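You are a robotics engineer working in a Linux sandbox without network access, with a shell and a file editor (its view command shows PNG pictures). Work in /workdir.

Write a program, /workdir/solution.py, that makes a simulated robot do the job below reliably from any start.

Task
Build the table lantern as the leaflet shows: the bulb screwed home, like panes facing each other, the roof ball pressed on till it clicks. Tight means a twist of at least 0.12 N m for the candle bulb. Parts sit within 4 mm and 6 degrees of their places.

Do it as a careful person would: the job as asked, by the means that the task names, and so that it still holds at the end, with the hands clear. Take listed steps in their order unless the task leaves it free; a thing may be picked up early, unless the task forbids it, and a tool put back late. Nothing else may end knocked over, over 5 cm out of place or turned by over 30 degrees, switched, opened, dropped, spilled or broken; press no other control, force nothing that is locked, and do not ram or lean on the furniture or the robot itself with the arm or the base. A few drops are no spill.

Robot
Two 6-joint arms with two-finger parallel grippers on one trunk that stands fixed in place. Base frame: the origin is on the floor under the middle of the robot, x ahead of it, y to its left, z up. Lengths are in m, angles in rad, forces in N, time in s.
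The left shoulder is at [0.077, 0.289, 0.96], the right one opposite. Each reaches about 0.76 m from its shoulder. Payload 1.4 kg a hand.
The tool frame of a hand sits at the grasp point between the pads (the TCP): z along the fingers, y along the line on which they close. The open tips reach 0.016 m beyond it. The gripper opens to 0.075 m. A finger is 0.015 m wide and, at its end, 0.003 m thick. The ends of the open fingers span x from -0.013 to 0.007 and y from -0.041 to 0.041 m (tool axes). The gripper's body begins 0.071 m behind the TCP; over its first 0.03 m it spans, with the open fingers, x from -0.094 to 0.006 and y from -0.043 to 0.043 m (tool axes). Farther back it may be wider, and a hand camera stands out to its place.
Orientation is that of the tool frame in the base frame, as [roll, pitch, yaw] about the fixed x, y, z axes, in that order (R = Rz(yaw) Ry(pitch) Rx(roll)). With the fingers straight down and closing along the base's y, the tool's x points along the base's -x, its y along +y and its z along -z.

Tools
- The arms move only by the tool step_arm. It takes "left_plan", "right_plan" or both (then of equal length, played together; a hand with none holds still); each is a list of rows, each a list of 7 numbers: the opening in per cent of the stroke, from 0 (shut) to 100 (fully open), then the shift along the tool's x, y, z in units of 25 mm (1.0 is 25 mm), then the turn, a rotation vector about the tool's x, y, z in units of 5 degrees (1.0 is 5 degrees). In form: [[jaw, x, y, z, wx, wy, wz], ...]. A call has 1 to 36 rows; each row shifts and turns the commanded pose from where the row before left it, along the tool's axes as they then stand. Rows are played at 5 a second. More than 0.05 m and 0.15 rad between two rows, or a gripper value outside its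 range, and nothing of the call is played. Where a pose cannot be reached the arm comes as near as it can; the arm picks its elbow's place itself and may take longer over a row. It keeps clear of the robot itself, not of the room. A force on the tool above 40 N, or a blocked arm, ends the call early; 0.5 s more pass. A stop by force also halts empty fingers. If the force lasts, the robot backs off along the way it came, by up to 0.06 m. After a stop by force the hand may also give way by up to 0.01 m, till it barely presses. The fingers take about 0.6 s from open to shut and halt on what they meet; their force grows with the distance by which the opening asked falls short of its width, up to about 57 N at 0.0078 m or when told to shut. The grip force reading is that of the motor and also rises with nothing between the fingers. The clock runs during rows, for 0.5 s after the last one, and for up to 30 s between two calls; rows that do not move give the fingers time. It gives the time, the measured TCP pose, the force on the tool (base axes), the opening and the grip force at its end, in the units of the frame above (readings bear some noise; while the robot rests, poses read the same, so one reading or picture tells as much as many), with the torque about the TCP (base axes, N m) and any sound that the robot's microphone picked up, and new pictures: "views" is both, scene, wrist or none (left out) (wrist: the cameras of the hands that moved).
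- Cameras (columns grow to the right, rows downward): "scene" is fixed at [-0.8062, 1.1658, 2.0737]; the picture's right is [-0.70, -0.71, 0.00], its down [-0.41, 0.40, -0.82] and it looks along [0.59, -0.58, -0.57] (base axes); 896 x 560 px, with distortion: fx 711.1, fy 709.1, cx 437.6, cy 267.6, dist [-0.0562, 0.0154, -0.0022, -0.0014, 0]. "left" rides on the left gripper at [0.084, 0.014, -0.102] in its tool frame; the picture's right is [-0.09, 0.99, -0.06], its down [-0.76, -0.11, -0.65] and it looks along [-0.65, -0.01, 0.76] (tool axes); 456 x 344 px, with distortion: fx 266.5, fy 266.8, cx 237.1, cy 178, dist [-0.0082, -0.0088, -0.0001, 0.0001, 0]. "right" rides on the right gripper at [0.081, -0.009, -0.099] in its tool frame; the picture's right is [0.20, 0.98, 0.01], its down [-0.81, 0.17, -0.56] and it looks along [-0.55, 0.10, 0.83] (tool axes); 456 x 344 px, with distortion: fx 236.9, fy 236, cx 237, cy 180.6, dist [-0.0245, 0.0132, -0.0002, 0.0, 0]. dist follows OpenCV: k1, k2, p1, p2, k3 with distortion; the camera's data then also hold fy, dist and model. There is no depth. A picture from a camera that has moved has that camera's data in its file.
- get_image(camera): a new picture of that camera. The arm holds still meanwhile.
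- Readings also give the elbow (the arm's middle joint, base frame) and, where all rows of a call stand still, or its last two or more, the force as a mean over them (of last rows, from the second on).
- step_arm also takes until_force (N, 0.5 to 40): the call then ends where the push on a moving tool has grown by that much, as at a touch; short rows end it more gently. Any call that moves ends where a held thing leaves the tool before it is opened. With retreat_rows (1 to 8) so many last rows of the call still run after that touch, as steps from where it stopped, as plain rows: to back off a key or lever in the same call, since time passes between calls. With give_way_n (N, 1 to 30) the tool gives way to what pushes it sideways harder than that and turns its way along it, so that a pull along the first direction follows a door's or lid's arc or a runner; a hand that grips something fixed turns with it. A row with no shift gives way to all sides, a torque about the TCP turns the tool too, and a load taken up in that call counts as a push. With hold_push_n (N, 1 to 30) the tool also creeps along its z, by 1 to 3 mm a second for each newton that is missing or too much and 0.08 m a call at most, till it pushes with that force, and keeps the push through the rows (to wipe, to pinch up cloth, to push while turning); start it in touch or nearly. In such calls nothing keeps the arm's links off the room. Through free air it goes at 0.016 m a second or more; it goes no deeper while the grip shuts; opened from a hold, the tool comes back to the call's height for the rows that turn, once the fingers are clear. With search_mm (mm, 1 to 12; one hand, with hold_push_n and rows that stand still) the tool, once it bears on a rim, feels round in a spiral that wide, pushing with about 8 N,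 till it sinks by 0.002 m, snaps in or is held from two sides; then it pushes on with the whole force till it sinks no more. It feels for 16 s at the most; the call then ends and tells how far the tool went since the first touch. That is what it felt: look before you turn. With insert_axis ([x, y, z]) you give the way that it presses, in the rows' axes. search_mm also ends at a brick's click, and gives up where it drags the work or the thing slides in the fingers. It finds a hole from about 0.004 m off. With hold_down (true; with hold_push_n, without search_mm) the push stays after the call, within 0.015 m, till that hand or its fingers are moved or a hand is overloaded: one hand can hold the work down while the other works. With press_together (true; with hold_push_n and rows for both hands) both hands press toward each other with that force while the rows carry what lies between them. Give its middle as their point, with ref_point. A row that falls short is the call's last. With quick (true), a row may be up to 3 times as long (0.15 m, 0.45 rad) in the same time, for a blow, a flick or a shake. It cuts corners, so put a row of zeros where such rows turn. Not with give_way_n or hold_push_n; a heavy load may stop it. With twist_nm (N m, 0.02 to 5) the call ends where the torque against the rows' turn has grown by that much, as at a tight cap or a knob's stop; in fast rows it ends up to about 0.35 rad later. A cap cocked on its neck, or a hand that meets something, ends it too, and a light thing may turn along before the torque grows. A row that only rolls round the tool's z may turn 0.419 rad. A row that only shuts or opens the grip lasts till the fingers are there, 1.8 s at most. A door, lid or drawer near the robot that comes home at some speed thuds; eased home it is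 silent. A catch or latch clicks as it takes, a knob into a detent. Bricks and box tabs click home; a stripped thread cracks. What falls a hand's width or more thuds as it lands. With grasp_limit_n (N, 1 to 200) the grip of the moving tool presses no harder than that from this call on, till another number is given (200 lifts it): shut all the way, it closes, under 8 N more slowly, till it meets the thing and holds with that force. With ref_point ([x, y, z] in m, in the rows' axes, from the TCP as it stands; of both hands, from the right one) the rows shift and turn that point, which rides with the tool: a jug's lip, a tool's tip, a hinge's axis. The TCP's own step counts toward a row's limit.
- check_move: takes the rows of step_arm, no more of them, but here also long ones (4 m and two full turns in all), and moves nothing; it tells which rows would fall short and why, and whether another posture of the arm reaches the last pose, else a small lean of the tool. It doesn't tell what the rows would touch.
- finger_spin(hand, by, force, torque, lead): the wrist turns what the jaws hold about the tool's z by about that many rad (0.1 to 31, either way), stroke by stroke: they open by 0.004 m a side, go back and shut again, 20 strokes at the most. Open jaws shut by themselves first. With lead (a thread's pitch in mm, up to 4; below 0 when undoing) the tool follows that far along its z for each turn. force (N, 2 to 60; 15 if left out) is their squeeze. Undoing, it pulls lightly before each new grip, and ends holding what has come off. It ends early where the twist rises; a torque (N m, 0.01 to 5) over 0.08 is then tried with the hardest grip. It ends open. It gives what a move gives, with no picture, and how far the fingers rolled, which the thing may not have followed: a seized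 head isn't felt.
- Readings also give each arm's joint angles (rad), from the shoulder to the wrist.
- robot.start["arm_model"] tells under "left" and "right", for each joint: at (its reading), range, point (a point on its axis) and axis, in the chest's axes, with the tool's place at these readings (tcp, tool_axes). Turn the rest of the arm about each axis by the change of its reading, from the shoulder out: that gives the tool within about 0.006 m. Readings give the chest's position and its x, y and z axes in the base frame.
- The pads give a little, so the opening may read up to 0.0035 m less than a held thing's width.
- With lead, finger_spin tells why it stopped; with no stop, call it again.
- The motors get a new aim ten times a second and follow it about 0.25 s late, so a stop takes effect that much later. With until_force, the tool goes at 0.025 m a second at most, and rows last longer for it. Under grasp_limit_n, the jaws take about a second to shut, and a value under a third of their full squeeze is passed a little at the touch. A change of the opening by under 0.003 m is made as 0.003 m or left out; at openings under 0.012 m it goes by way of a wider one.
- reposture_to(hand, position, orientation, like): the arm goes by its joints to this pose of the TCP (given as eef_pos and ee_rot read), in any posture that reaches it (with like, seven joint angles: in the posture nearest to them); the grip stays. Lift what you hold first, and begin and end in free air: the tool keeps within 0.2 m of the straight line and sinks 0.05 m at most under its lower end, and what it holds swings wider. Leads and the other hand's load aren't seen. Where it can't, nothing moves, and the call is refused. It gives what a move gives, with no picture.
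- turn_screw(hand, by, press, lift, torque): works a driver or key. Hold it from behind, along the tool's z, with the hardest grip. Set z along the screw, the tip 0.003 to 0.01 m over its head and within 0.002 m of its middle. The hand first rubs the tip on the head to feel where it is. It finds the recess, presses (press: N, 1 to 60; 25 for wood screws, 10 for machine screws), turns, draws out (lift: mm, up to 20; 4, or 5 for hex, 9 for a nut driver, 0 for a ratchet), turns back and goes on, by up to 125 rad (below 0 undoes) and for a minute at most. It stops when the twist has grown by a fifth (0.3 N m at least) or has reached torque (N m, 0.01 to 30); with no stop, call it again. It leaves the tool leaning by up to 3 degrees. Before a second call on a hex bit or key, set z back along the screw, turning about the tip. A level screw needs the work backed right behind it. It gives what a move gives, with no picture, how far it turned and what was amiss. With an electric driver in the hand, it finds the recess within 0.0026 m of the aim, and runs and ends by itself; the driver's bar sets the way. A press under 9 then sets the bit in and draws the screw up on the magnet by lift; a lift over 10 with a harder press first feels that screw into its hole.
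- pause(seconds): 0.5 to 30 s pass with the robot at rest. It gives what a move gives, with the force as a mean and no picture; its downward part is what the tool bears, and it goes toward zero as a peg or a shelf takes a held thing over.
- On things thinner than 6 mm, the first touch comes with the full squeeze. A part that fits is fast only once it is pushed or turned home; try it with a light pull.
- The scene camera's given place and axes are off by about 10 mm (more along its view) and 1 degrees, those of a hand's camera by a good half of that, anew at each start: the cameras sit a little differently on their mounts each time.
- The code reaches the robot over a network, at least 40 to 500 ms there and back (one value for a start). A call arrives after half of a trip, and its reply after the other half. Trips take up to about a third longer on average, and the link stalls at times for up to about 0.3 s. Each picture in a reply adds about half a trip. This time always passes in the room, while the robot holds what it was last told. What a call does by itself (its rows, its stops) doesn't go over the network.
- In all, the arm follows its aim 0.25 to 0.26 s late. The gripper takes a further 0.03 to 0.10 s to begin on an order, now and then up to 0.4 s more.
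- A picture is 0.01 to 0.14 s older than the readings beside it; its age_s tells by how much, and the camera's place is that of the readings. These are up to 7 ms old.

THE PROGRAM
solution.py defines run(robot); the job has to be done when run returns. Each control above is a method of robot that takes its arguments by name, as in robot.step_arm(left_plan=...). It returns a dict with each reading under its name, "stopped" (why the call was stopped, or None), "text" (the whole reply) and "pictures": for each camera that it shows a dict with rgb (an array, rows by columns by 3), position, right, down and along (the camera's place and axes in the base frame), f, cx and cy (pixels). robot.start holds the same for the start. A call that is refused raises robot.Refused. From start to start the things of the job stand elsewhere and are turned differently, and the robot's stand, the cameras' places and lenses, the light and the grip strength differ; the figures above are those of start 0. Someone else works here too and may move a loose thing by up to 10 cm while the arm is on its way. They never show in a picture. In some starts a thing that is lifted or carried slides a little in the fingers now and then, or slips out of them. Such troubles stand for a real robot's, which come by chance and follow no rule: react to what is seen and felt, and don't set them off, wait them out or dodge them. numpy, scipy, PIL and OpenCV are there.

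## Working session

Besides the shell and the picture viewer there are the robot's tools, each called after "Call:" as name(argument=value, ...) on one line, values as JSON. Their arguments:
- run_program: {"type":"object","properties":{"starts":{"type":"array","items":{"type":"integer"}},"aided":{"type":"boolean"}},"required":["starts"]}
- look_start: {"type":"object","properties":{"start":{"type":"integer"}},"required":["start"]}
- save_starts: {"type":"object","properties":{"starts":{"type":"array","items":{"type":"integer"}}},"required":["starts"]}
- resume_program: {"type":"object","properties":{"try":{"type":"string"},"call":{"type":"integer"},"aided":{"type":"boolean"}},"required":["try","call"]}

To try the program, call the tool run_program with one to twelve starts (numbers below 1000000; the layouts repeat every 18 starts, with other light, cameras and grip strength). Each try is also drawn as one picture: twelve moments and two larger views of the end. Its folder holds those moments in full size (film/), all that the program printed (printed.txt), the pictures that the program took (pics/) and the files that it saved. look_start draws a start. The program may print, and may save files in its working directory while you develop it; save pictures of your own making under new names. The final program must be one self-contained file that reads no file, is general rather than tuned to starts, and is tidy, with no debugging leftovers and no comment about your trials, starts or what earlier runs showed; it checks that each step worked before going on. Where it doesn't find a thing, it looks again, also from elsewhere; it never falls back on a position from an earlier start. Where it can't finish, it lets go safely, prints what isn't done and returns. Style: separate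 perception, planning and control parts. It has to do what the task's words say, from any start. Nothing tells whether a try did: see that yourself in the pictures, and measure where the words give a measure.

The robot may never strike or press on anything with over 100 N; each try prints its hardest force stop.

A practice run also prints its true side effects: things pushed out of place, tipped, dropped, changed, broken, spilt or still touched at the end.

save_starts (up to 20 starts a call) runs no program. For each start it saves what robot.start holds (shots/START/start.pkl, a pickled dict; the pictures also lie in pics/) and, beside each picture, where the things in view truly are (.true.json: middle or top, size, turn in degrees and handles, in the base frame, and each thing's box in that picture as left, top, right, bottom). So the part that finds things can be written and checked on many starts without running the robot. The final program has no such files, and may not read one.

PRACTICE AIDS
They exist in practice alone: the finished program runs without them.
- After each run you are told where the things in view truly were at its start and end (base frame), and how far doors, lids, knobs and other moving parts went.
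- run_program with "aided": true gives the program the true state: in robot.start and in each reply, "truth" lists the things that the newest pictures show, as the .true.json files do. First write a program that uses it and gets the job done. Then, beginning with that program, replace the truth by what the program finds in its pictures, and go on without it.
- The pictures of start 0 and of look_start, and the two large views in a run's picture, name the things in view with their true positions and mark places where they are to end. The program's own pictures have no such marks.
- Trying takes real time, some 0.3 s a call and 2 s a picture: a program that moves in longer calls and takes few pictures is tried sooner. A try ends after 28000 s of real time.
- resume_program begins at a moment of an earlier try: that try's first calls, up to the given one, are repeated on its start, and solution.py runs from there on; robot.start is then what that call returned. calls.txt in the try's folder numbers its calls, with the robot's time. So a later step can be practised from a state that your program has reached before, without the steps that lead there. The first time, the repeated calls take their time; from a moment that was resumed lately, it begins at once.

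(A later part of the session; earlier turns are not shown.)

View /workdir/dev/m0.png

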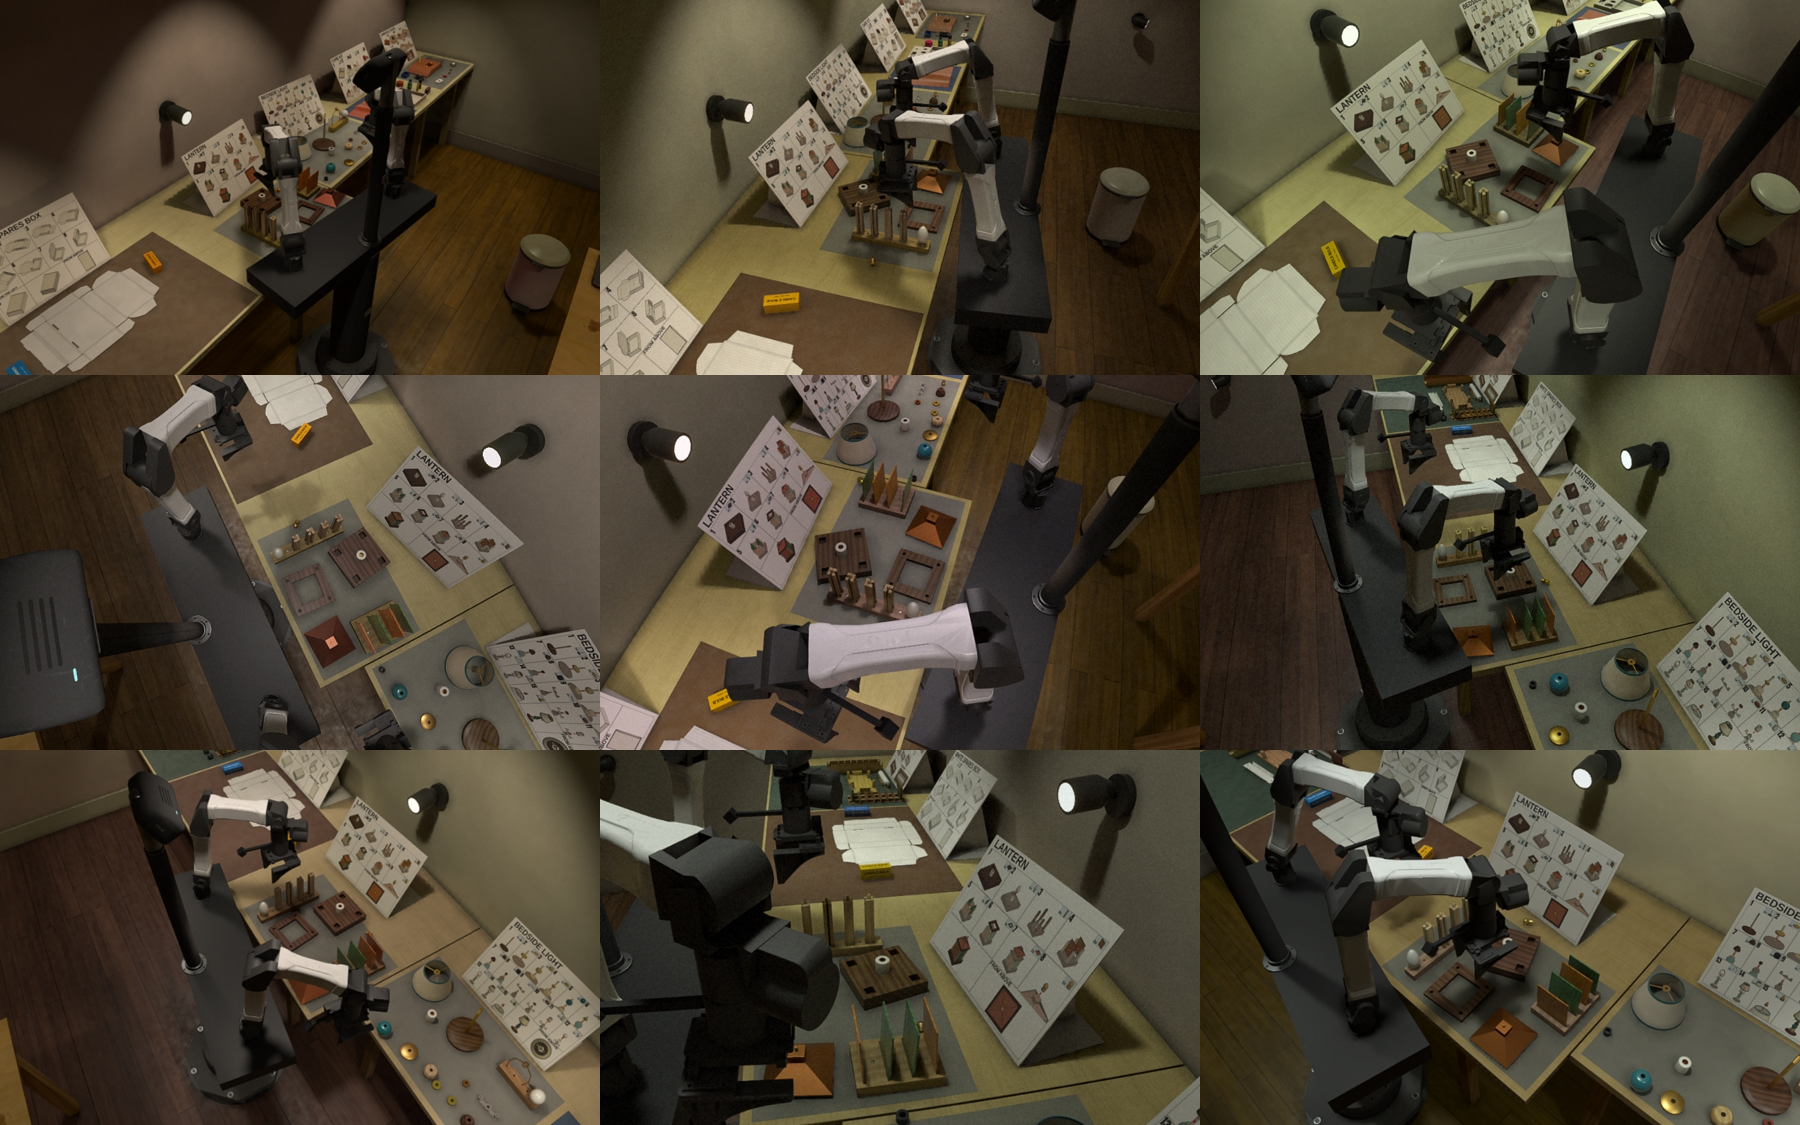

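```bash
cd /workdir; cat > dev/summ.py <<'E'
import json,pickle,sys
K=('lantern plinth','grooved post','lantern pane','top frame','copper roof','candle bulb','roof ball','leaflet')
for s in range(9,18):
    th={}
    for c in ['scene','left','right']:
        for t in json.load(open(f'shots/{s}/pics/000_{c}.true.json'))['things']:
            if 'size' not in t: print('   ??',t); continue
            th[(t['name'],tuple(t['centre']))]=t
    d=pickle.load(open(f'shots/{s}/start.pkl','rb'))
    print('==',s,d['left_eef_pos'],d['right_eef_pos'],d['pictures']['scene']['position'],d['pictures']['scene']['f'],d['pictures']['left']['f'],d['pictures']['right']['f'])
    for n in K:
        L=[t for t in th.values() if t['name']==n]
        if L: print('   ',n,L[0]['size'],[(t['centre'][:2],t['yaw']) for t in L])
E
python dev/summ.py
```

```text
== 9 [0.2634, 0.4641, 0.9605] [0.3495, -0.1819, 0.9629] [0.6239 0.8209 1.4624] 725.4 265.9 245.4
    lantern plinth [0.157, 0.157, 0.064] [([0.577, -0.008], -122.0)]
    grooved post [0.021, 0.021, 0.155] [([0.548, 0.227], -137.0), ([0.583, 0.19], -47.0), ([0.618, 0.153], 133.0), ([0.653, 0.116], -137.0)]
    lantern pane [0.098, 0.003, 0.124] [([0.322, -0.079], -137.0), ([0.383, -0.144], -137.0), ([0.352, -0.111], -137.0), ([0.414, -0.176], -137.0)]
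    top frame [0.144, 0.144, 0.014] [([0.46, 0.161], -132.0)]
    copper roof [0.129, 0.129, 0.066] [([0.249, -0.008], -143.0)]
    candle bulb [0.037, 0.037, 0.093] [([0.502, 0.276], 43.0)]
    roof ball [0.022, 0.022, 0.03] [([0.49, -0.154], -129.0)]
== 10 [0.2781, 0.4444, 0.9968] [0.3016, -0.1413, 1.0218] [0.6563 0.5269 1.639 ] 711.1 261.7 271.0
    lantern plinth [0.143, 0.143, 0.058] [([0.566, -0.036], -17.0)]
    grooved post [0.019, 0.019, 0.141] [([0.561, 0.203], -136.0), ([0.593, 0.17], -46.0), ([0.626, 0.137], 134.0), ([0.658, 0.104], -136.0)]
    lantern pane [0.089, 0.003, 0.113] [([0.402, -0.17], 44.0), ([0.373, -0.141], -136.0), ([0.426, -0.195], 44.0), ([0.341, -0.108], -136.0)]
    top frame [0.132, 0.132, 0.013] [([0.468, 0.127], -40.0)]
    copper roof [0.118, 0.118, 0.06] [([0.254, -0.03], -137.0)]
    candle bulb [0.034, 0.034, 0.085] [([0.518, 0.247], 44.0)]
    roof ball [0.02, 0.02, 0.027] [([0.49, -0.354], -105.0)]
== 11 [0.2904, 0.4231, 0.9767] [0.2297, -0.4995, 0.9789] [0.4531 0.6501 1.568 ] 711.1 248.7 216.6
    lantern plinth [0.14, 0.14, 0.057] [([0.581, -0.163], 148.0)]
    grooved post [0.019, 0.019, 0.138] [([0.451, 0.058], -101.0), ([0.496, 0.049], -11.0), ([0.541, 0.04], 169.0), ([0.585, 0.032], -101.0)]
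    lantern pane [0.088, 0.003, 0.11] [([0.493, -0.332], 79.0), ([0.532, -0.34], -101.0), ([0.449, -0.324], 79.0), ([0.566, -0.346], -101.0)]
    top frame [0.129, 0.129, 0.012] [([0.405, -0.094], 171.0)]
    copper roof [0.116, 0.116, 0.059] [([0.354, -0.304], -102.0)]
    candle bulb [0.033, 0.033, 0.083] [([0.393, 0.069], 79.0)]
    roof ball [0.019, 0.019, 0.027] [([0.391, 0.14], -101.0)]
== 12 [0.3094, 0.3809, 0.9615] [0.2755, -0.2817, 1.0243] [0.6859 0.8483 1.7838] 725.4 268.5 258.7
    lantern plinth [0.147, 0.147, 0.06] [([0.536, -0.225], 126.0)]
    grooved post [0.02, 0.02, 0.145] [([0.583, 0.059], -149.0), ([0.607, 0.018], -59.0), ([0.632, -0.023], 121.0), ([0.656, -0.064], -149.0)]
    lantern pane [0.092, 0.003, 0.116] [([0.32, -0.233], 31.0), ([0.36, -0.3], 31.0), ([0.296, -0.192], 31.0), ([0.342, -0.269], 31.0)]
    top frame [0.135, 0.135, 0.013] [([0.398, -0.041], -36.0)]
    copper roof [0.121, 0.121, 0.062] [([0.222, -0.104], -149.0)]
    candle bulb [0.035, 0.035, 0.087] [([0.551, 0.112], 31.0)]
    roof ball [0.02, 0.02, 0.028] [([0.439, -0.31], -84.0)]
== 13 [0.2933, 0.4168, 0.967] [0.3034, -0.2512, 0.9691] [0.6177 0.7119 1.3819] 718.2 251.3 220.3
    lantern plinth [0.157, 0.157, 0.064] [([0.498, -0.049], -102.0)]
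    grooved post [0.021, 0.021, 0.155] [([0.357, 0.095], -99.0), ([0.408, 0.087], -9.0), ([0.458, 0.079], 171.0), ([0.508, 0.07], -99.0)]
    lantern pane [0.098, 0.003, 0.123] [([0.364, -0.286], -99.0), ([0.458, -0.301], -99.0), ([0.414, -0.294], -99.0), ([0.496, -0.307], -99.0)]
    top frame [0.144, 0.144, 0.014] [([0.311, -0.076], -102.0)]
    copper roof [0.129, 0.129, 0.066] [([0.278, -0.247], -109.0)]
    candle bulb [0.037, 0.037, 0.093] [([0.292, 0.105], 81.0)]
    roof ball [0.022, 0.022, 0.03] [([0.52, -0.206], -38.0)]
== 14 [0.3087, 0.1237, 0.9751] [0.2659, -0.4578, 0.9717] [0.023  0.8836 2.2054] 725.4 273.7 234.7
    lantern plinth [0.145, 0.145, 0.059] [([0.504, 0.065], -158.0)]
    grooved post [0.02, 0.02, 0.143] [([0.34, 0.168], -88.0), ([0.387, 0.17], 2.0), ([0.434, 0.172], -178.0), ([0.481, 0.174], -88.0)]
    lantern pane [0.091, 0.003, 0.114] [([0.553, -0.199], 92.0), ([0.511, -0.2], -88.0), ([0.47, -0.202], -88.0), ([0.424, -0.204], 92.0)]
    top frame [0.133, 0.133, 0.013] [([0.319, 0.049], -87.0)]
    copper roof [0.12, 0.12, 0.061] [([0.331, -0.2], -75.0)]
    candle bulb [0.034, 0.034, 0.086] [([0.278, 0.165], 92.0)]
    roof ball [0.02, 0.02, 0.027] [([0.576, -0.093], -43.0)]
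   ?? {'name': 'white spares box right lid wing', 'centre': [0.458, 0.686, 0.742], 'handles': [[0.445, 0.674, 0.742]], 'moves': 'turns', 'axis': [-0.04, 1.0, 0.0], 'pivot': [0.476, 0.689, 0.742], 'now': 0.0, 'shut_open': [90.0, 0.0], 'box': [379, 225, 395, 235]}
   ?? {'name': 'white spares box right lid wing', 'centre': [0.458, 0.686, 0.742], 'handles': [[0.445, 0.674, 0.742]], 'moves': 'turns', 'axis': [-0.04, 1.0, 0.0], 'pivot': [0.476, 0.689, 0.742], 'now': 0.0, 'shut_open': [90.0, 0.0], 'box': [373, 146, 448, 168]}
   ?? {'name': 'white spares box right lid wing', 'centre': [0.458, 0.686, 0.742], 'handles': [[0.445, 0.674, 0.742]], 'moves': 'turns', 'axis': [-0.04, 1.0, 0.0], 'pivot': [0.476, 0.689, 0.742], 'now': 0.0, 'shut_open': [90.0, 0.0]}
== 15 [0.2815, 0.4373, 0.973] [0.2874, -0.1688, 0.9967] [ 0.2317 -0.7601  1.1739] 704.1 239.6 249.7
    lantern plinth [0.159, 0.159, 0.064] [([0.51, -0.034], 160.0)]
    grooved post [0.021, 0.021, 0.157] [([0.325, 0.136], -88.0), ([0.376, 0.138], 2.0), ([0.428, 0.14], -178.0), ([0.479, 0.142], -88.0)]
    lantern pane [0.099, 0.003, 0.125] [([0.406, -0.236], -88.0), ([0.502, -0.232], -88.0), ([0.457, -0.234], -88.0), ([0.541, -0.23], -88.0)]
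    top frame [0.146, 0.146, 0.014] [([0.302, 0.001], -175.0)]
    copper roof [0.131, 0.131, 0.067] [([0.299, -0.202], 24.0)]
    candle bulb [0.038, 0.038, 0.094] [([0.257, 0.133], 92.0)]
    roof ball [0.022, 0.022, 0.03] [([0.615, -0.183], -37.0)]
== 16 [0.2946, 0.4115, 0.9714] [0.2192, -0.5039, 1.0127] [-0.526   1.3571  2.3056] 704.1 236.6 250.1
    lantern plinth [0.137, 0.137, 0.056] [([0.488, -0.131], -26.0)]
    grooved post [0.019, 0.019, 0.135] [([0.356, 0.065], -98.0), ([0.4, 0.059], -8.0), ([0.444, 0.053], 172.0), ([0.488, 0.047], -98.0)]
    lantern pane [0.086, 0.003, 0.108] [([0.458, -0.327], -98.0), ([0.419, -0.322], -98.0), ([0.496, -0.332], -98.0), ([0.381, -0.316], -98.0)]
    top frame [0.126, 0.126, 0.012] [([0.301, -0.082], -110.0)]
    copper roof [0.113, 0.113, 0.057] [([0.278, -0.246], -102.0)]
    candle bulb [0.032, 0.032, 0.081] [([0.298, 0.073], 82.0)]
    roof ball [0.019, 0.019, 0.026] [([0.465, -0.013], -123.0)]
== 17 [0.3463, 0.1897, 0.9638] [0.312, -0.1194, 0.9911] [0.7972 0.6091 1.5051] 718.2 258.0 228.0
    lantern plinth [0.153, 0.153, 0.062] [([0.58, 0.072], 149.0)]
    grooved post [0.021, 0.021, 0.151] [([0.553, 0.278], -126.0), ([0.593, 0.249], -36.0), ([0.633, 0.22], 144.0), ([0.673, 0.191], -126.0)]
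    lantern pane [0.096, 0.003, 0.12] [([0.427, -0.094], 54.0), ([0.387, -0.065], 54.0), ([0.493, -0.141], 54.0), ([0.463, -0.12], 54.0)]
    top frame [0.141, 0.141, 0.013] [([0.454, 0.191], -128.0)]
    copper roof [0.126, 0.126, 0.064] [([0.332, 0.026], -146.0)]
    candle bulb [0.036, 0.036, 0.091] [([0.5, 0.316], 54.0)]
    roof ball [0.021, 0.021, 0.029] [([0.456, -0.216], -37.0)]
```

View /workdir/dev/m1.png

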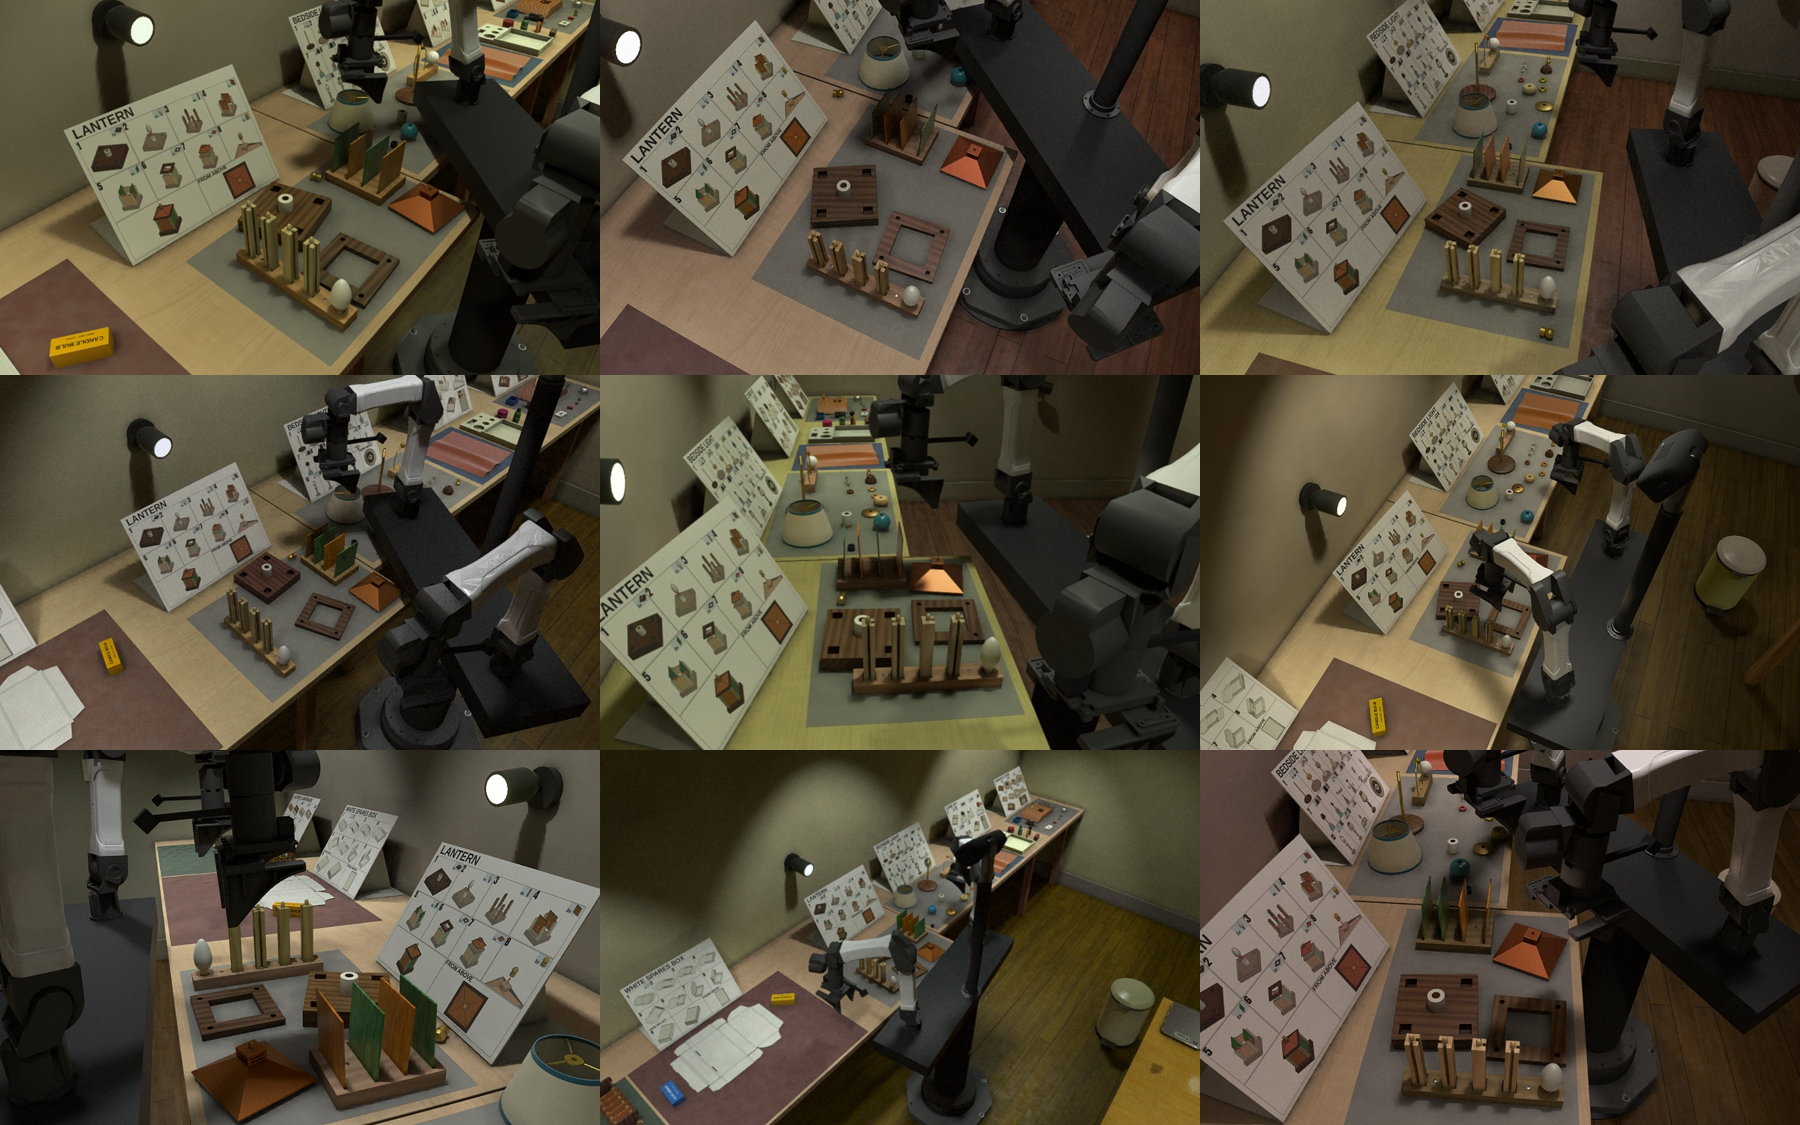

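Call:
look_start(start=7)

```text
t: 0.0
left_eef_pos: [0.2993, 0.1489, 0.9744]
left_ee_rot: [3.14, 0.006, 3.138]
left_ft_force: [0.0, 0.6, 0.0]
left_wrist_torque: [0.01, -0.01, 0.01]
left_gripper_width: 0.0751
left_grip_force: 0.1
left_joint angles: [0.492, 0.183, 0.0, 1.646, 1.309, 1.574, 0.49]
left_elbow: [0.12, 0.268, 1.2201]
right_eef_pos: [0.2558, -0.4714, 1.014]
right_ee_rot: [-3.131, -0.003, 3.14]
right_ft_force: [-1.2, 0.1, -0.3]
right_wrist_torque: [-0.04, 0.05, 0.01]
right_gripper_width: 0.0751
right_grip_force: 0.0
right_joint angles: [-0.614, 0.091, 0.0, 1.597, 1.452, 1.581, -0.613]
right_elbow: [0.0961, -0.3249, 1.2229]
chest position: [-0.0002, -0.0, 0.96]
chest axes: [[1.0, 0.0, 0.0], [0.0, 1.0, 0.0], [0.0, 0.0, 1.0]]
pictures: runs/002_start7/pics/000_scene.png, runs/002_start7/pics/000_right.png, runs/002_start7/pics/000_left.png
```

```bash
cd /workdir; python -c "
from PIL import Image
a=Image.open('shots/15/pics/000_scene.png').crop((250,120,896,560)); a.resize((a.width*3,a.height*3),Image.LANCZOS).save('dev/a.png')
"
```

```text
(no output)
```

View /workdir/dev/a.png

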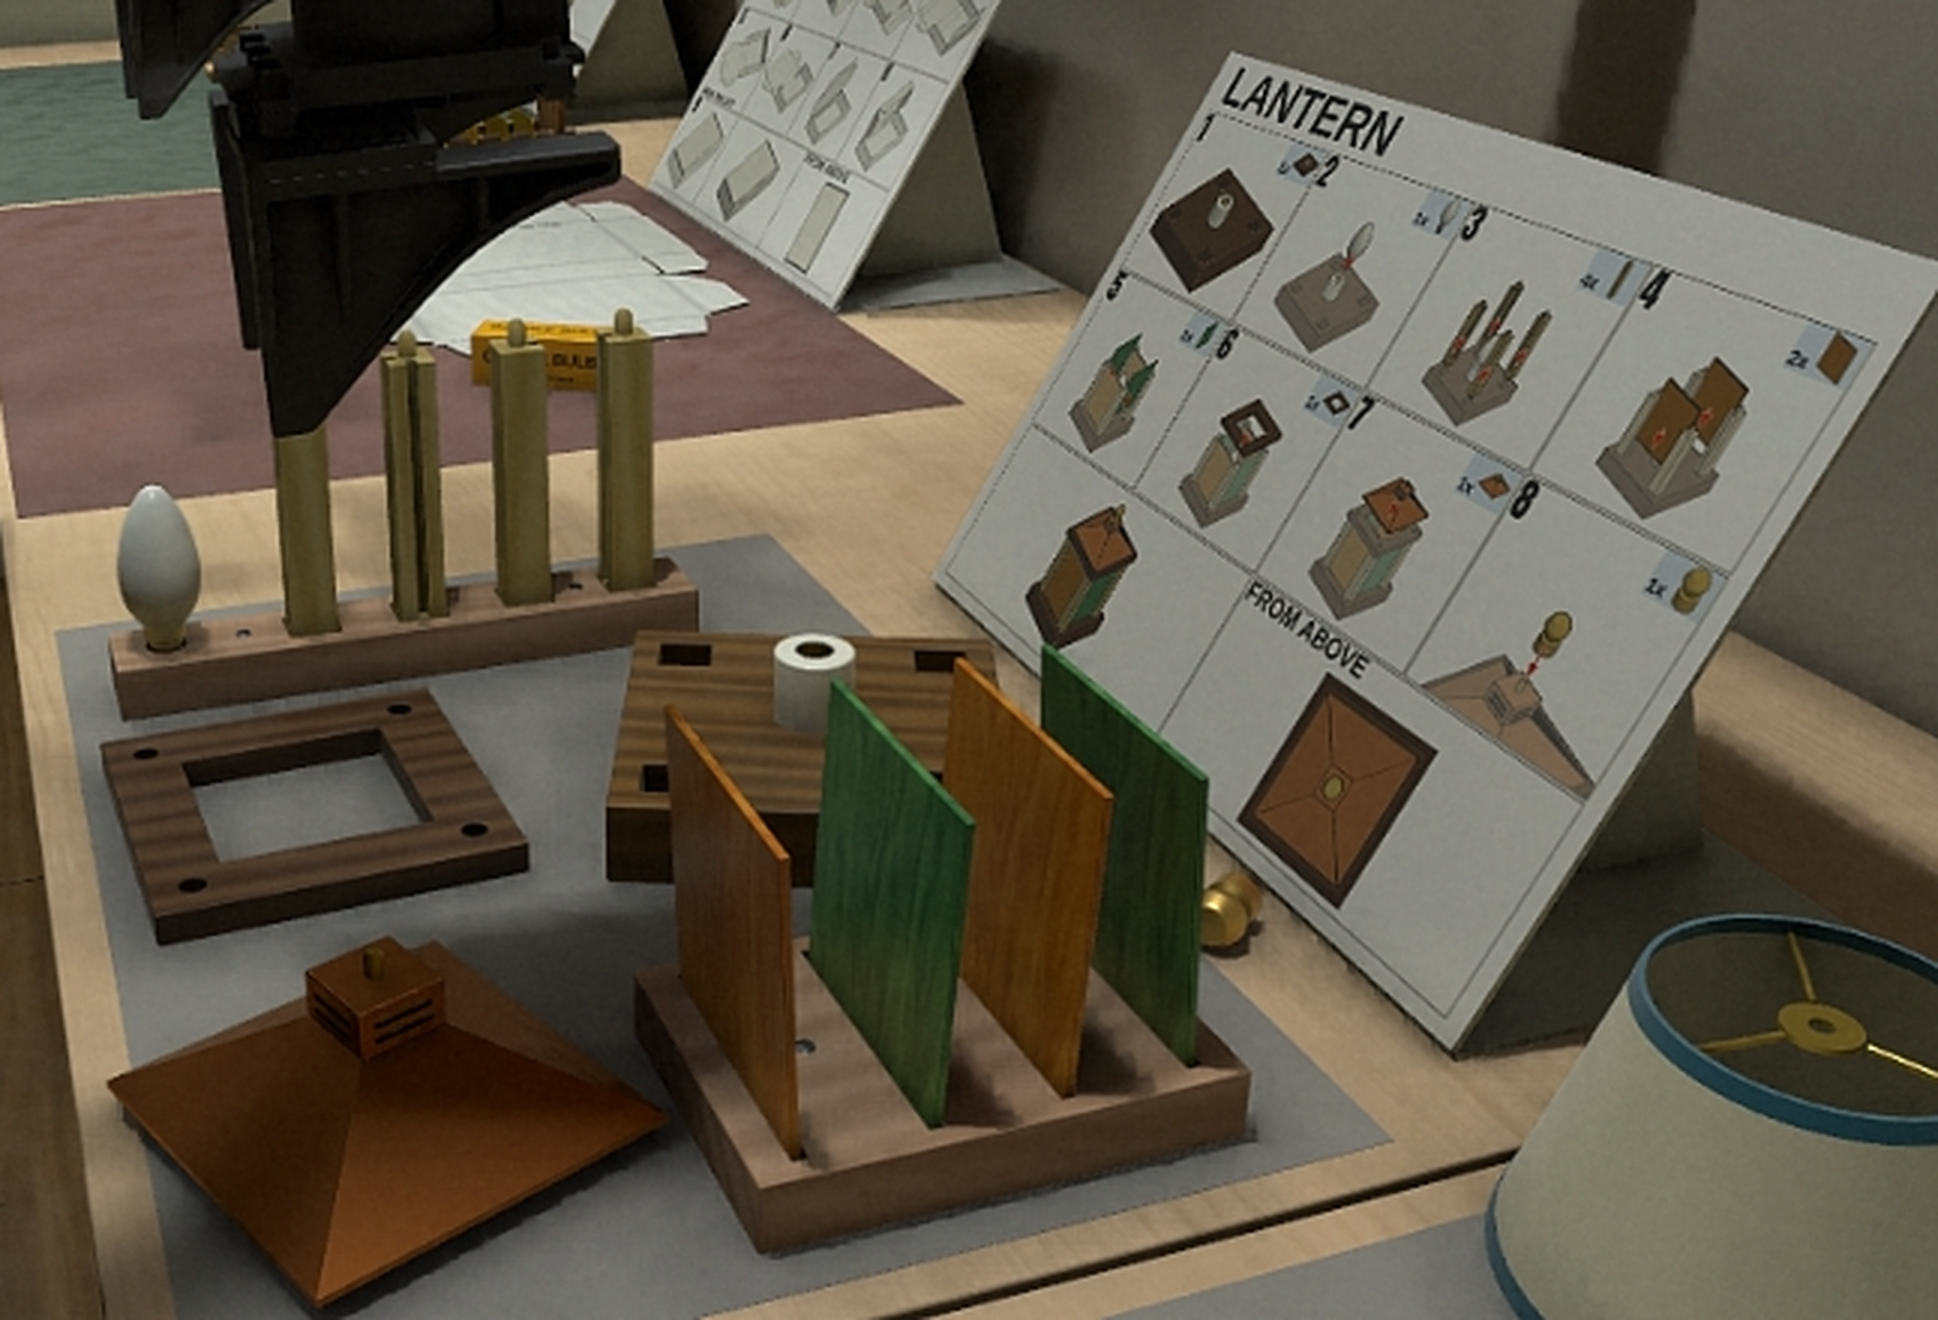

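```bash
cd /workdir
cat > dev/base0.py <<'E'
import numpy as np, pickle, time
from scipy.spatial.transform import Rotation as Rot
def pose(r,h):
    T=np.eye(4); T[:3,:3]=Rot.from_euler('xyz',r[h+'_ee_rot']).as_matrix(); T[:3,3]=r[h+'_eef_pos']; return T
def down(p,yaw=0,pitch=0):
    T=np.eye(4); T[:3,:3]=Rot.from_euler('z',yaw,degrees=True).as_matrix()@Rot.from_euler('y',-pitch,degrees=True).as_matrix()@np.diag([-1,1,-1.]); T[:3,3]=p; return T
def rows(A,B,jaw,step=0.03,ang=0.12):
    d=B[:3,3]-A[:3,3]; w=Rot.from_matrix(A[:3,:3].T@B[:3,:3]).as_rotvec()
    n=max(1,int(np.ceil(max(np.linalg.norm(d)/step,np.linalg.norm(w)/ang))))
    out=[];R=A[:3,:3]
    for i in range(n):
        out.append([jaw,*(R.T@d/n/0.025),*(np.degrees(w)/n/5)]); R=R@Rot.from_rotvec(w/n).as_matrix()
    return [[float(x) for x in r] for r in out]
LOG=[]
class Bot:
    def __init__(s,robot):
        s.r=robot; s.last=robot.start; s.cmd={h:pose(s.last,h) for h in ('left','right')}; s.jaw={'left':100,'right':100}; LOG.append(('start',robot.start))
    def go(s,h,T,jaw=None,views='none',tag='',**k):
        if jaw is not None: s.jaw[h]=jaw
        t=time.time()
        r=s.r.step_arm(**{h+'_plan':rows(s.cmd[h],T,s.jaw[h])},views=views,**k); s.cmd[h]=T; s.last=r
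        P=pose(r,h)
        print(tag,h,'t %.1f real %.1f'%(r['t'],time.time()-t),'err mm',np.round((P[:3,3]-T[:3,3])*1e3,1),'deg',np.round(np.degrees(Rot.from_matrix(P[:3,:3]@T[:3,:3].T).as_rotvec()),2),r[h+'_ft_force'],r[h+'_wrist_torque'],r[h+'_gripper_width'],r['stopped'])
        LOG.append((tag,r)); return r
    def save(s): pickle.dump(LOG,open('log.pkl','wb'))
E
cat dev/base0.py > solution.py; cat >> solution.py <<'E'
def run(robot):
    b=Bot(robot)
    print([a for a in dir(robot) if not a.startswith('_')])
    r=b.go('left',down([0.33,0.25,1.02],-45,-20),views='wrist',tag='over')
    print(r['text']); print(r.keys())
    b.go('left',b.cmd['left'],tag='zero')
    b.go('left',b.cmd['left'],tag='zero')
    for i in range(6):
        T=b.cmd['left'].copy(); T[0,3]+=0.001; b.go('left',T,tag='x+1')
    for i in range(6):
        T=b.cmd['left'].copy(); T[0,3]-=0.001; b.go('left',T,tag='x-1')
    b.go('left',down([0.40,0.12,0.96],-45,-10),views='wrist',tag='posts')
    b.go('left',down([0.46,0.12,0.93],-45,0),views='wrist',tag='posts2')
    b.go('left',down([0.58,0.0,1.0],0,25),views='wrist',tag='leaflet')
    b.go('left',down([0.52,0.0,0.95],-20,-15),views='wrist',tag='plinth')
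    b.go('left',down([0.52,-0.02,0.84],-10,0),views='both',tag='plinth2')
    b.go('left',down([0.52,-0.02,0.95],-10,0),tag='up')
    b.go('left',down([0.3,0.3,1.0],0,0),tag='away')
    b.go('right',down([0.33,-0.25,1.02],45,-20),views='wrist',tag='over')
    b.go('right',down([0.46,-0.255,0.92],45,0),views='wrist',tag='panes')
    b.go('right',down([0.32,-0.22,0.92],45,0),tag='roof')
    b.go('right',down([0.32,-0.22,0.84],45,0),views='wrist',tag='roof')
    b.go('right',down([0.33,-0.04,0.84],80,0),views='wrist',tag='frame')
    b.go('right',b.cmd['right'],jaw=50,views='wrist',tag='frame')
    b.go('right',b.cmd['right'],jaw=0,views='both',tag='frame')
    print(robot.check_move(right_plan=[[0,0,0,-20,0,0,0]])['text'])
    b.save()
E
```

```text
(no output)
```

Call:
run_program(starts=[3], aided=true)

```text
start 3: the program ran to its end; ended at 39 s after 30 calls; force stops 0; side effects: none; picture: runs/003_start3/film.png
truly, at the start (base frame, m): lantern plinth middle [0.54, -0.011, 0.77], turned 98.0 degrees; grooved post middle [0.355, 0.121, 0.823], turned -90.0 degrees; grooved post middle [0.406, 0.121, 0.823], turned 0.0 degrees; grooved post middle [0.458, 0.121, 0.823], turned 180.0 degrees; grooved post middle [0.509, 0.12, 0.823], turned -90.0 degrees; lantern pane middle [0.418, -0.254, 0.806], turned -90.0 degrees; lantern pane middle [0.515, -0.255, 0.806], turned -90.0 degrees; lantern pane middle [0.47, -0.254, 0.806], turned -90.0 degrees; lantern pane middle [0.554, -0.255, 0.806], turned -90.0 degrees; top frame middle [0.328, -0.032, 0.745], turned -93.0 degrees; copper roof middle [0.315, -0.223, 0.771], turned -87.0 degrees; candle bulb middle [0.287, 0.122, 0.794], turned 90.0 degrees; roof ball middle [0.396,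 0.2, 0.749], turned 112.0 degrees; glazed ball middle [0.445, -0.468, 0.761], turned -97.0 degrees; black neck sleeve middle [0.43, -0.385, 0.745], turned -50.0 degrees; brass foot cup middle [0.489, -0.601, 0.744], turned -53.0 degrees
truly, at the end (base frame, m): lantern plinth middle [0.54, -0.011, 0.77], turned 98.0 degrees; grooved post middle [0.355, 0.121, 0.823], turned -90.0 degrees; grooved post middle [0.406, 0.121, 0.823], turned 0.0 degrees; grooved post middle [0.458, 0.121, 0.823], turned 180.0 degrees; grooved post middle [0.509, 0.12, 0.823], turned -90.0 degrees; lantern pane middle [0.426, -0.254, 0.806], turned -90.0 degrees; lantern pane middle [0.515, -0.255, 0.806], turned -90.0 degrees; lantern pane middle [0.47, -0.254, 0.806], turned -90.0 degrees; lantern pane middle [0.554, -0.255, 0.806], turned -90.0 degrees; top frame middle [0.328, -0.032, 0.745], turned -93.0 degrees; copper roof middle [0.315, -0.223, 0.771], turned -87.0 degrees; candle bulb middle [0.287, 0.122, 0.794], turned 90.0 degrees; roof ball middle [0.396, 0.2, 0.749], turned 112.0 degrees; black neck sleeve middle [0.43, -0.385, 0.745], turned -50.0 degrees; bulb packet middle [0.575, 0.518, 0.755], turned 29.0 degrees; glazed ball middle [0.445, -0.468, 0.761], turned -97.0 degrees
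 0.04, 0.0] 0.075 None
x-1 left t 11.5 real 0.7 err mm [-24.9  79.9 -22. ] deg [-3.43 -7.41 16.74] [0.3, 0.4, -1.2] [-0.05, -0.03, -0.01] 0.075 None
x-1 left t 12.3 real 0.4 err mm [-23.9  79.8 -22.1] deg [-3.43 -7.41 16.74] [-1.2, -0.6, -0.7] [-0.05, -0.03, 0.0] 0.075 None
x-1 left t 13.2 real 0.4 err mm [-22.9  79.3 -22.4] deg [-3.43 -7.41 16.74] [2.5, 0.8, 0.3] [-0.04, -0.04, -0.04] 0.075 None
x-1 left t 14.1 real 0.4 err mm [-22.4  79.5 -22.7] deg [-3.39 -7.36 16.74] [3.3, -0.4, 1.5] [-0.07, 0.01, 0.0] 0.075 None
posts left t 16.0 real 1.2 err mm [ 14.  108.4  -1.5] deg [-2.18 -7.3  16.46] [-5.4, 2.8, -1.6] [0.05, 0.01, -0.07] 0.075 None
posts2 left t 17.6 real 1.2 err mm [ 15.1 121.1   7.3] deg [-2.47 -7.7  16.81] [-10.0, 2.0, -2.0] [0.07, -0.07, 0.06] 0.075 None
leaflet left t 19.6 real 1.3 err mm [-17.6 192.4  -9. ] deg [0.45 1.51 0.24] [-2.5, 0.7, -0.5] [-0.07, -0.03, 0.0] 0.075 None
plinth left t 20.5 real 0.7 err mm [ 41.8 192.   41.9] deg [ -6.25 -38.17  19.19] [-1.5, 0.2, 0.8] [-0.02, -0.01, -0.02] 0.075 None
plinth2 left t 22.1 real 1.6 err mm [119.1 193.9  79.1] deg [ -6.6  -38.78  19.05] [-2.3, 1.1, 2.0] [0.04, 0.1, -0.07] 0.075 None
up left t 23.7 real 0.7 err mm [ 52.6 194.4  41.2] deg [ -6.15 -37.43  18.92] [4.2, -0.9, 0.3] [-0.07, -0.09, -0.1] 0.075 None
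away left t 27.2 real 1.5 err mm [ -10.4  102.7 -156.4] deg [ -5.26 -37.52  19.17] [3.7, 1.3, 0.3] [0.04, 0.05, 0.1] 0.075 None
over right t 29.1 real 1.5 err mm [-26.5 -80.6 -22. ] deg [  3.28  -7.66 -16.54] [-4.8, -0.6, -3.0] [0.1, -0.05, 0.04] 0.075 None
panes right t 31.0 real 1.1 err mm [ -23.7 -112.9   -2.7] deg [  2.41  -7.24 -16.73] [-4.4, 0.6, -2.3] [-0.02, 0.12, -0.05] 0.075 None
roof right t 32.8 real 0.7 err mm [  0.2 -74.9 -19.2] deg [  2.98  -7.03 -16.58] [6.3, -0.1, 1.1] [0.05, 0.06, 0.06] 0.075 None
roof right t 34.0 real 1.1 err mm [ 11.  -72.5 -16.1] deg [  3.24  -7.84 -16.61] [-1.9, -0.6, 2.7] [0.09, 0.1, 0.03] 0.075 None
frame right t 36.2 real 1.4 err mm [ 56.6 -85.9  -3.7] deg [  3.38  -7.65 -17.27] [-6.3, -4.2, -0.2] [0.11, -0.04, -0.01] 0.075 None
frame right t 37.5 real 0.8 err mm [ 57.1 -86.2  -3.7] deg [  3.38  -7.7  -16.99] [-3.5, -2.4, 0.5] [0.05, 0.0, 0.0] 0.0381 None
frame right t 38.8 real 1.5 err mm [ 57.1 -85.6  -4. ] deg [  3.28  -7.65 -16.81] [-4.2, -3.6, 0.2] [0.09, -0.01, 0.03] 0.0 None
right hand would fall short: row 1 (row 1: joint 4 at its end (1 is at the shoulder); short by 0.281 m and 0.0 rad; no clear posture reaches the last pose from here)
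```

```bash
cd /workdir; ls runs/003_start3 runs/003_start3/pics; head -50 runs/003_start3/printed.txt | cut -c1-600; head -5 runs/003_start3/calls.txt | cut -c1-600
```

```text
runs/003_start3:
calls.txt
film
film.png
log.pkl
pics
printed.txt
solution.py

runs/003_start3/pics:
000_left.json
000_left.png
000_right.json
000_right.png
000_scene.json
000_scene.png
001_left.json
001_left.png
018_left.json
018_left.png
020_left.json
020_left.png
021_left.json
021_left.png
022_left.json
022_left.png
023_left.json
023_left.png
023_scene.json
023_scene.png
027_right.json
027_right.png
028_right.json
028_right.png
031_right.json
031_right.png
032_right.json
032_right.png
033_right.json
033_right.png
034_right.json
034_right.png
034_scene.json
034_scene.png
['Refused', 'start']
over left t 1.8 real 1.1 err mm [-28.8  79.4 -21.7] deg [-3.5  -7.5  16.62] [-3.7, -0.3, -2.5] [-0.06, -0.06, -0.03] 0.075 None
t: 1.8
left_eef_pos: [0.3012, 0.3294, 0.9983]
left_ee_rot: [3.112, -0.208, 2.655]
left_ft_force: [-3.7, -0.3, -2.5]
left_wrist_torque: [-0.06, -0.06, -0.03]
left_gripper_width: 0.075
left_grip_force: 0.0
left_joint angles: [0.037, 0.183, 0.0, 1.607, 1.525, 1.688, -0.445]
left_elbow: [0.1279, 0.2981, 1.2201]
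left hand out of reach, approached as far as the arm can: row 6 (row 6: joint 4 at its end (1 is at the shoulder); short by 0.03 m and 0.105 rad)
right_eef_pos: [0.2642, -0.4645, 0.9682]
right_ee_rot: [-3.127, -0.002, 3.138]
right_ft_force: [0.1, 0.3, 0.3]
right_wrist_torque: [0.03, -0.01, 0.0]
right_gripper_width: 0.075
right_grip_force: 0.2
right_joint angles: [-0.579, 0.093, 0.0, 1.775, 1.267, 1.583, -0.576]
right_elbow: [0.0969, -0.3242, 1.2229]
left joints allow a turn about the tool's z of: [1.047, -1.745]
chest position: [-0.0, -0.0001, 0.9599]
chest axes: [[1.0, 0.0, 0.0], [0.0, 1.0, 0.0], [0.0, 0.0, 1.0]]
dict_keys(['stopped', 'text', 't', 'left_eef_pos', 'left_ee_rot', 'left_ft_force', 'left_wrist_torque', 'left_gripper_width', 'left_grip_force', 'left_joint angles', 'left_elbow', 'left hand out of reach, approached as far as the arm can', 'right_eef_pos', 'right_ee_rot', 'right_ft_force', 'right_wrist_torque', 'right_gripper_width', 'right_grip_force', 'right_joint angles', 'right_elbow', "left joints allow a turn about the tool's z of", 'chest position', 'chest axes', 'truth', 'pictures'])
zero left t 2.8 real 0.4 err mm [-28.8  79.4 -21.7] deg [-3.5  -7.5  16.62] [-3.6, 1.4, -1.9] [-0.06, -0.02, -0.06] 0.075 None
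zero left t 3.6 real 0.4 err mm [-28.8  79.4 -21.7] deg [-3.5  -7.5  16.62] [-3.1, 0.8, -2.3] [-0.05, 0.0, -0.04] 0.075 None
x+1 left t 4.5 real 0.4 err mm [-27.9  80.  -22. ] deg [-3.49 -7.5  16.74] [-3.9, -0.7, -1.4] [-0.06, -0.02, -0.04] 0.075 None
x+1 left t 5.4 real 0.4 err mm [-27.7  79.5 -21.9] deg [-3.43 -7.4  16.62] [-6.1, -0.4, -3.1] [-0.05, 0.03, -0.03] 0.075 None
x+1 left t 6.2 real 0.7 err mm [-28.2  79.9 -22.2] deg [-3.43 -7.41 16.74] [-5.3, 0.0, -2.3] [-0.11, -0.03, -0.02] 0.075 None
x+1 left t 7.1 real 0.4 err mm [-27.3  80.2 -22.3] deg [-3.43 -7.41 16.74] [-4.0, 0.5, -1.9] [-0.05, -0.04, -0.03] 0.075 None
x+1 left t 8.0 real 0.4 err mm [-27.1  80.3 -22. ] deg [-3.49 -7.5  16.74] [-3.8, 0.0, -2.8] [-0.06, -0.03, 0.01] 0.075 None
x+1 left t 8.9 real 0.4 err mm [-27.5  80.2 -22.1] deg [-3.43 -7.41 16.74] [-2.9, -0.6, -2.3] [-0.03, -0.04, -0.01] 0.075 None
x-1 left t 9.7 real 0.4 err mm [-26.8  80.1 -22. ] deg [-3.43 -7.41 16.74] [-3.9, -0.3, -2.2] [-0.04, -0.03, -0.01] 0.075 None
x-1 left t 10.6 real 0.4 err mm [-25.7  80.2 -22.1] deg [-3.43 -7.41 16.74] [-0.5, -0.6, 0.5] [-0.06, 0.04, 0.0] 0.075 None
x-1 left t 11.5 real 0.7 err mm [-24.9  79.9 -22. ] deg [-3.43 -7.41 16.74] [0.3, 0.4, -1.2] [-0.05, -0.03, -0.01] 0.075 None
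x-1 left t 12.3 real 0.4 err mm [-23.9  79.8 -22.1] deg [-3.43 -7.41 16.74] [-1.2, -0.6, -0.7] [-0.05, -0.03, 0.0] 0.075 None
x-1 left t 13.2 real 0.4 err mm [-22.9  79.3 -22.4] deg [-3.43 -7.41 16.74] [2.5, 0.8, 0.3] [-0.04, -0.04, -0.04] 0.075 None
x-1 left t 14.1 real 0.4 err mm [-22.4  79.5 -22.7] deg [-3.39 -7.36 16.74] [3.3, -0.4, 1.5] [-0.07, 0.01, 0.0] 0.075 None
posts left t 16.0 real 1.2 err mm [ 14.  108.4  -1.5] deg [-2.18 -7.3  16.46] [-5.4, 2.8, -1.6] [0.05, 0.01, -0.07] 0.075 None
posts2 left t 17.6 real 1.2 err mm [ 15.1 121.1   7.3] deg [-2.47 -7.7  16.81] [-10.0, 2.0, -2.0] [0.07, -0.07, 0.06] 0.075 None
leaflet left t 19.6 real 1.3 err mm [-17.6 192.4  -9. ] deg [0.45 1.51 0.24] [-2.5, 0.7, -0.5] [-0.07, -0.03, 0.0] 0.075 None
plinth left t 20.5 real 0.7 err mm [ 41.8 192.   41.9] deg [ -6.25 -38.17  19.19] [-1.5, 0.2, 0.8] [-0.02, -0.01, -0.02] 0.075 None
plinth2 left t 22.1 real 1.6 err mm [119.1 193.9  79.1] deg [ -6.6  -38.78  19.05] [-2.3, 1.1, 2.0] [0.04, 0.1, -0.07] 0.075 None
up left t 23.7 real 0.7 err mm [ 52.6 194.4  41.2] deg [ -6.15 -37.43  18.92] [4.2, -0.9, 0.3] [-0.07, -0.09, -0.1] 0.075 None
away left t 27.2 real 1.5 err mm [ -10.4  102.7 -156.4] deg [ -5.26 -37.52  19.17] [3.7, 1.3, 0.3] [0.04, 0.05, 0.1] 0.075 None
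over right t 29.1 real 1.5 err mm [-26.5 -80.6 -22. ] deg [  3.28  -7.66 -16.54] [-4.8, -0.6, -3.0] [0.1, -0.05, 0.04] 0.075 None
panes right t 31.0 real 1.1 err mm [ -23.7 -112.9   -2.7] deg [  2.41  -7.24 -16.73] [-4.4, 0.6, -2.3] [-0.02, 0.12, -0.05] 0.075 None
roof right t 32.8 real 0.7 err mm [  0.2 -74.9 -19.2] deg [  2.98  -7.03 -16.58] [6.3, -0.1, 1.1] [0.05, 0.06, 0.06] 0.075 None
roof right t 34.0 real 1.1 err mm [ 11.  -72.5 -16.1] deg [  3.24  -7.84 -16.61] [-1.9, -0.6, 2.7] [0.09, 0.1, 0.03] 0.075 None
frame right t 36.2 real 1.4 err mm [ 56.6 -85.9  -3.7] deg [  3.38  -7.65 -17.27] [-6.3, -4.2, -0.2] [0.11, -0.04, -0.01] 0.075 None
1 1.8 s step_arm
2 2.8 s step_arm
3 3.6 s step_arm
4 4.5 s step_arm
5 5.4 s step_arm
```

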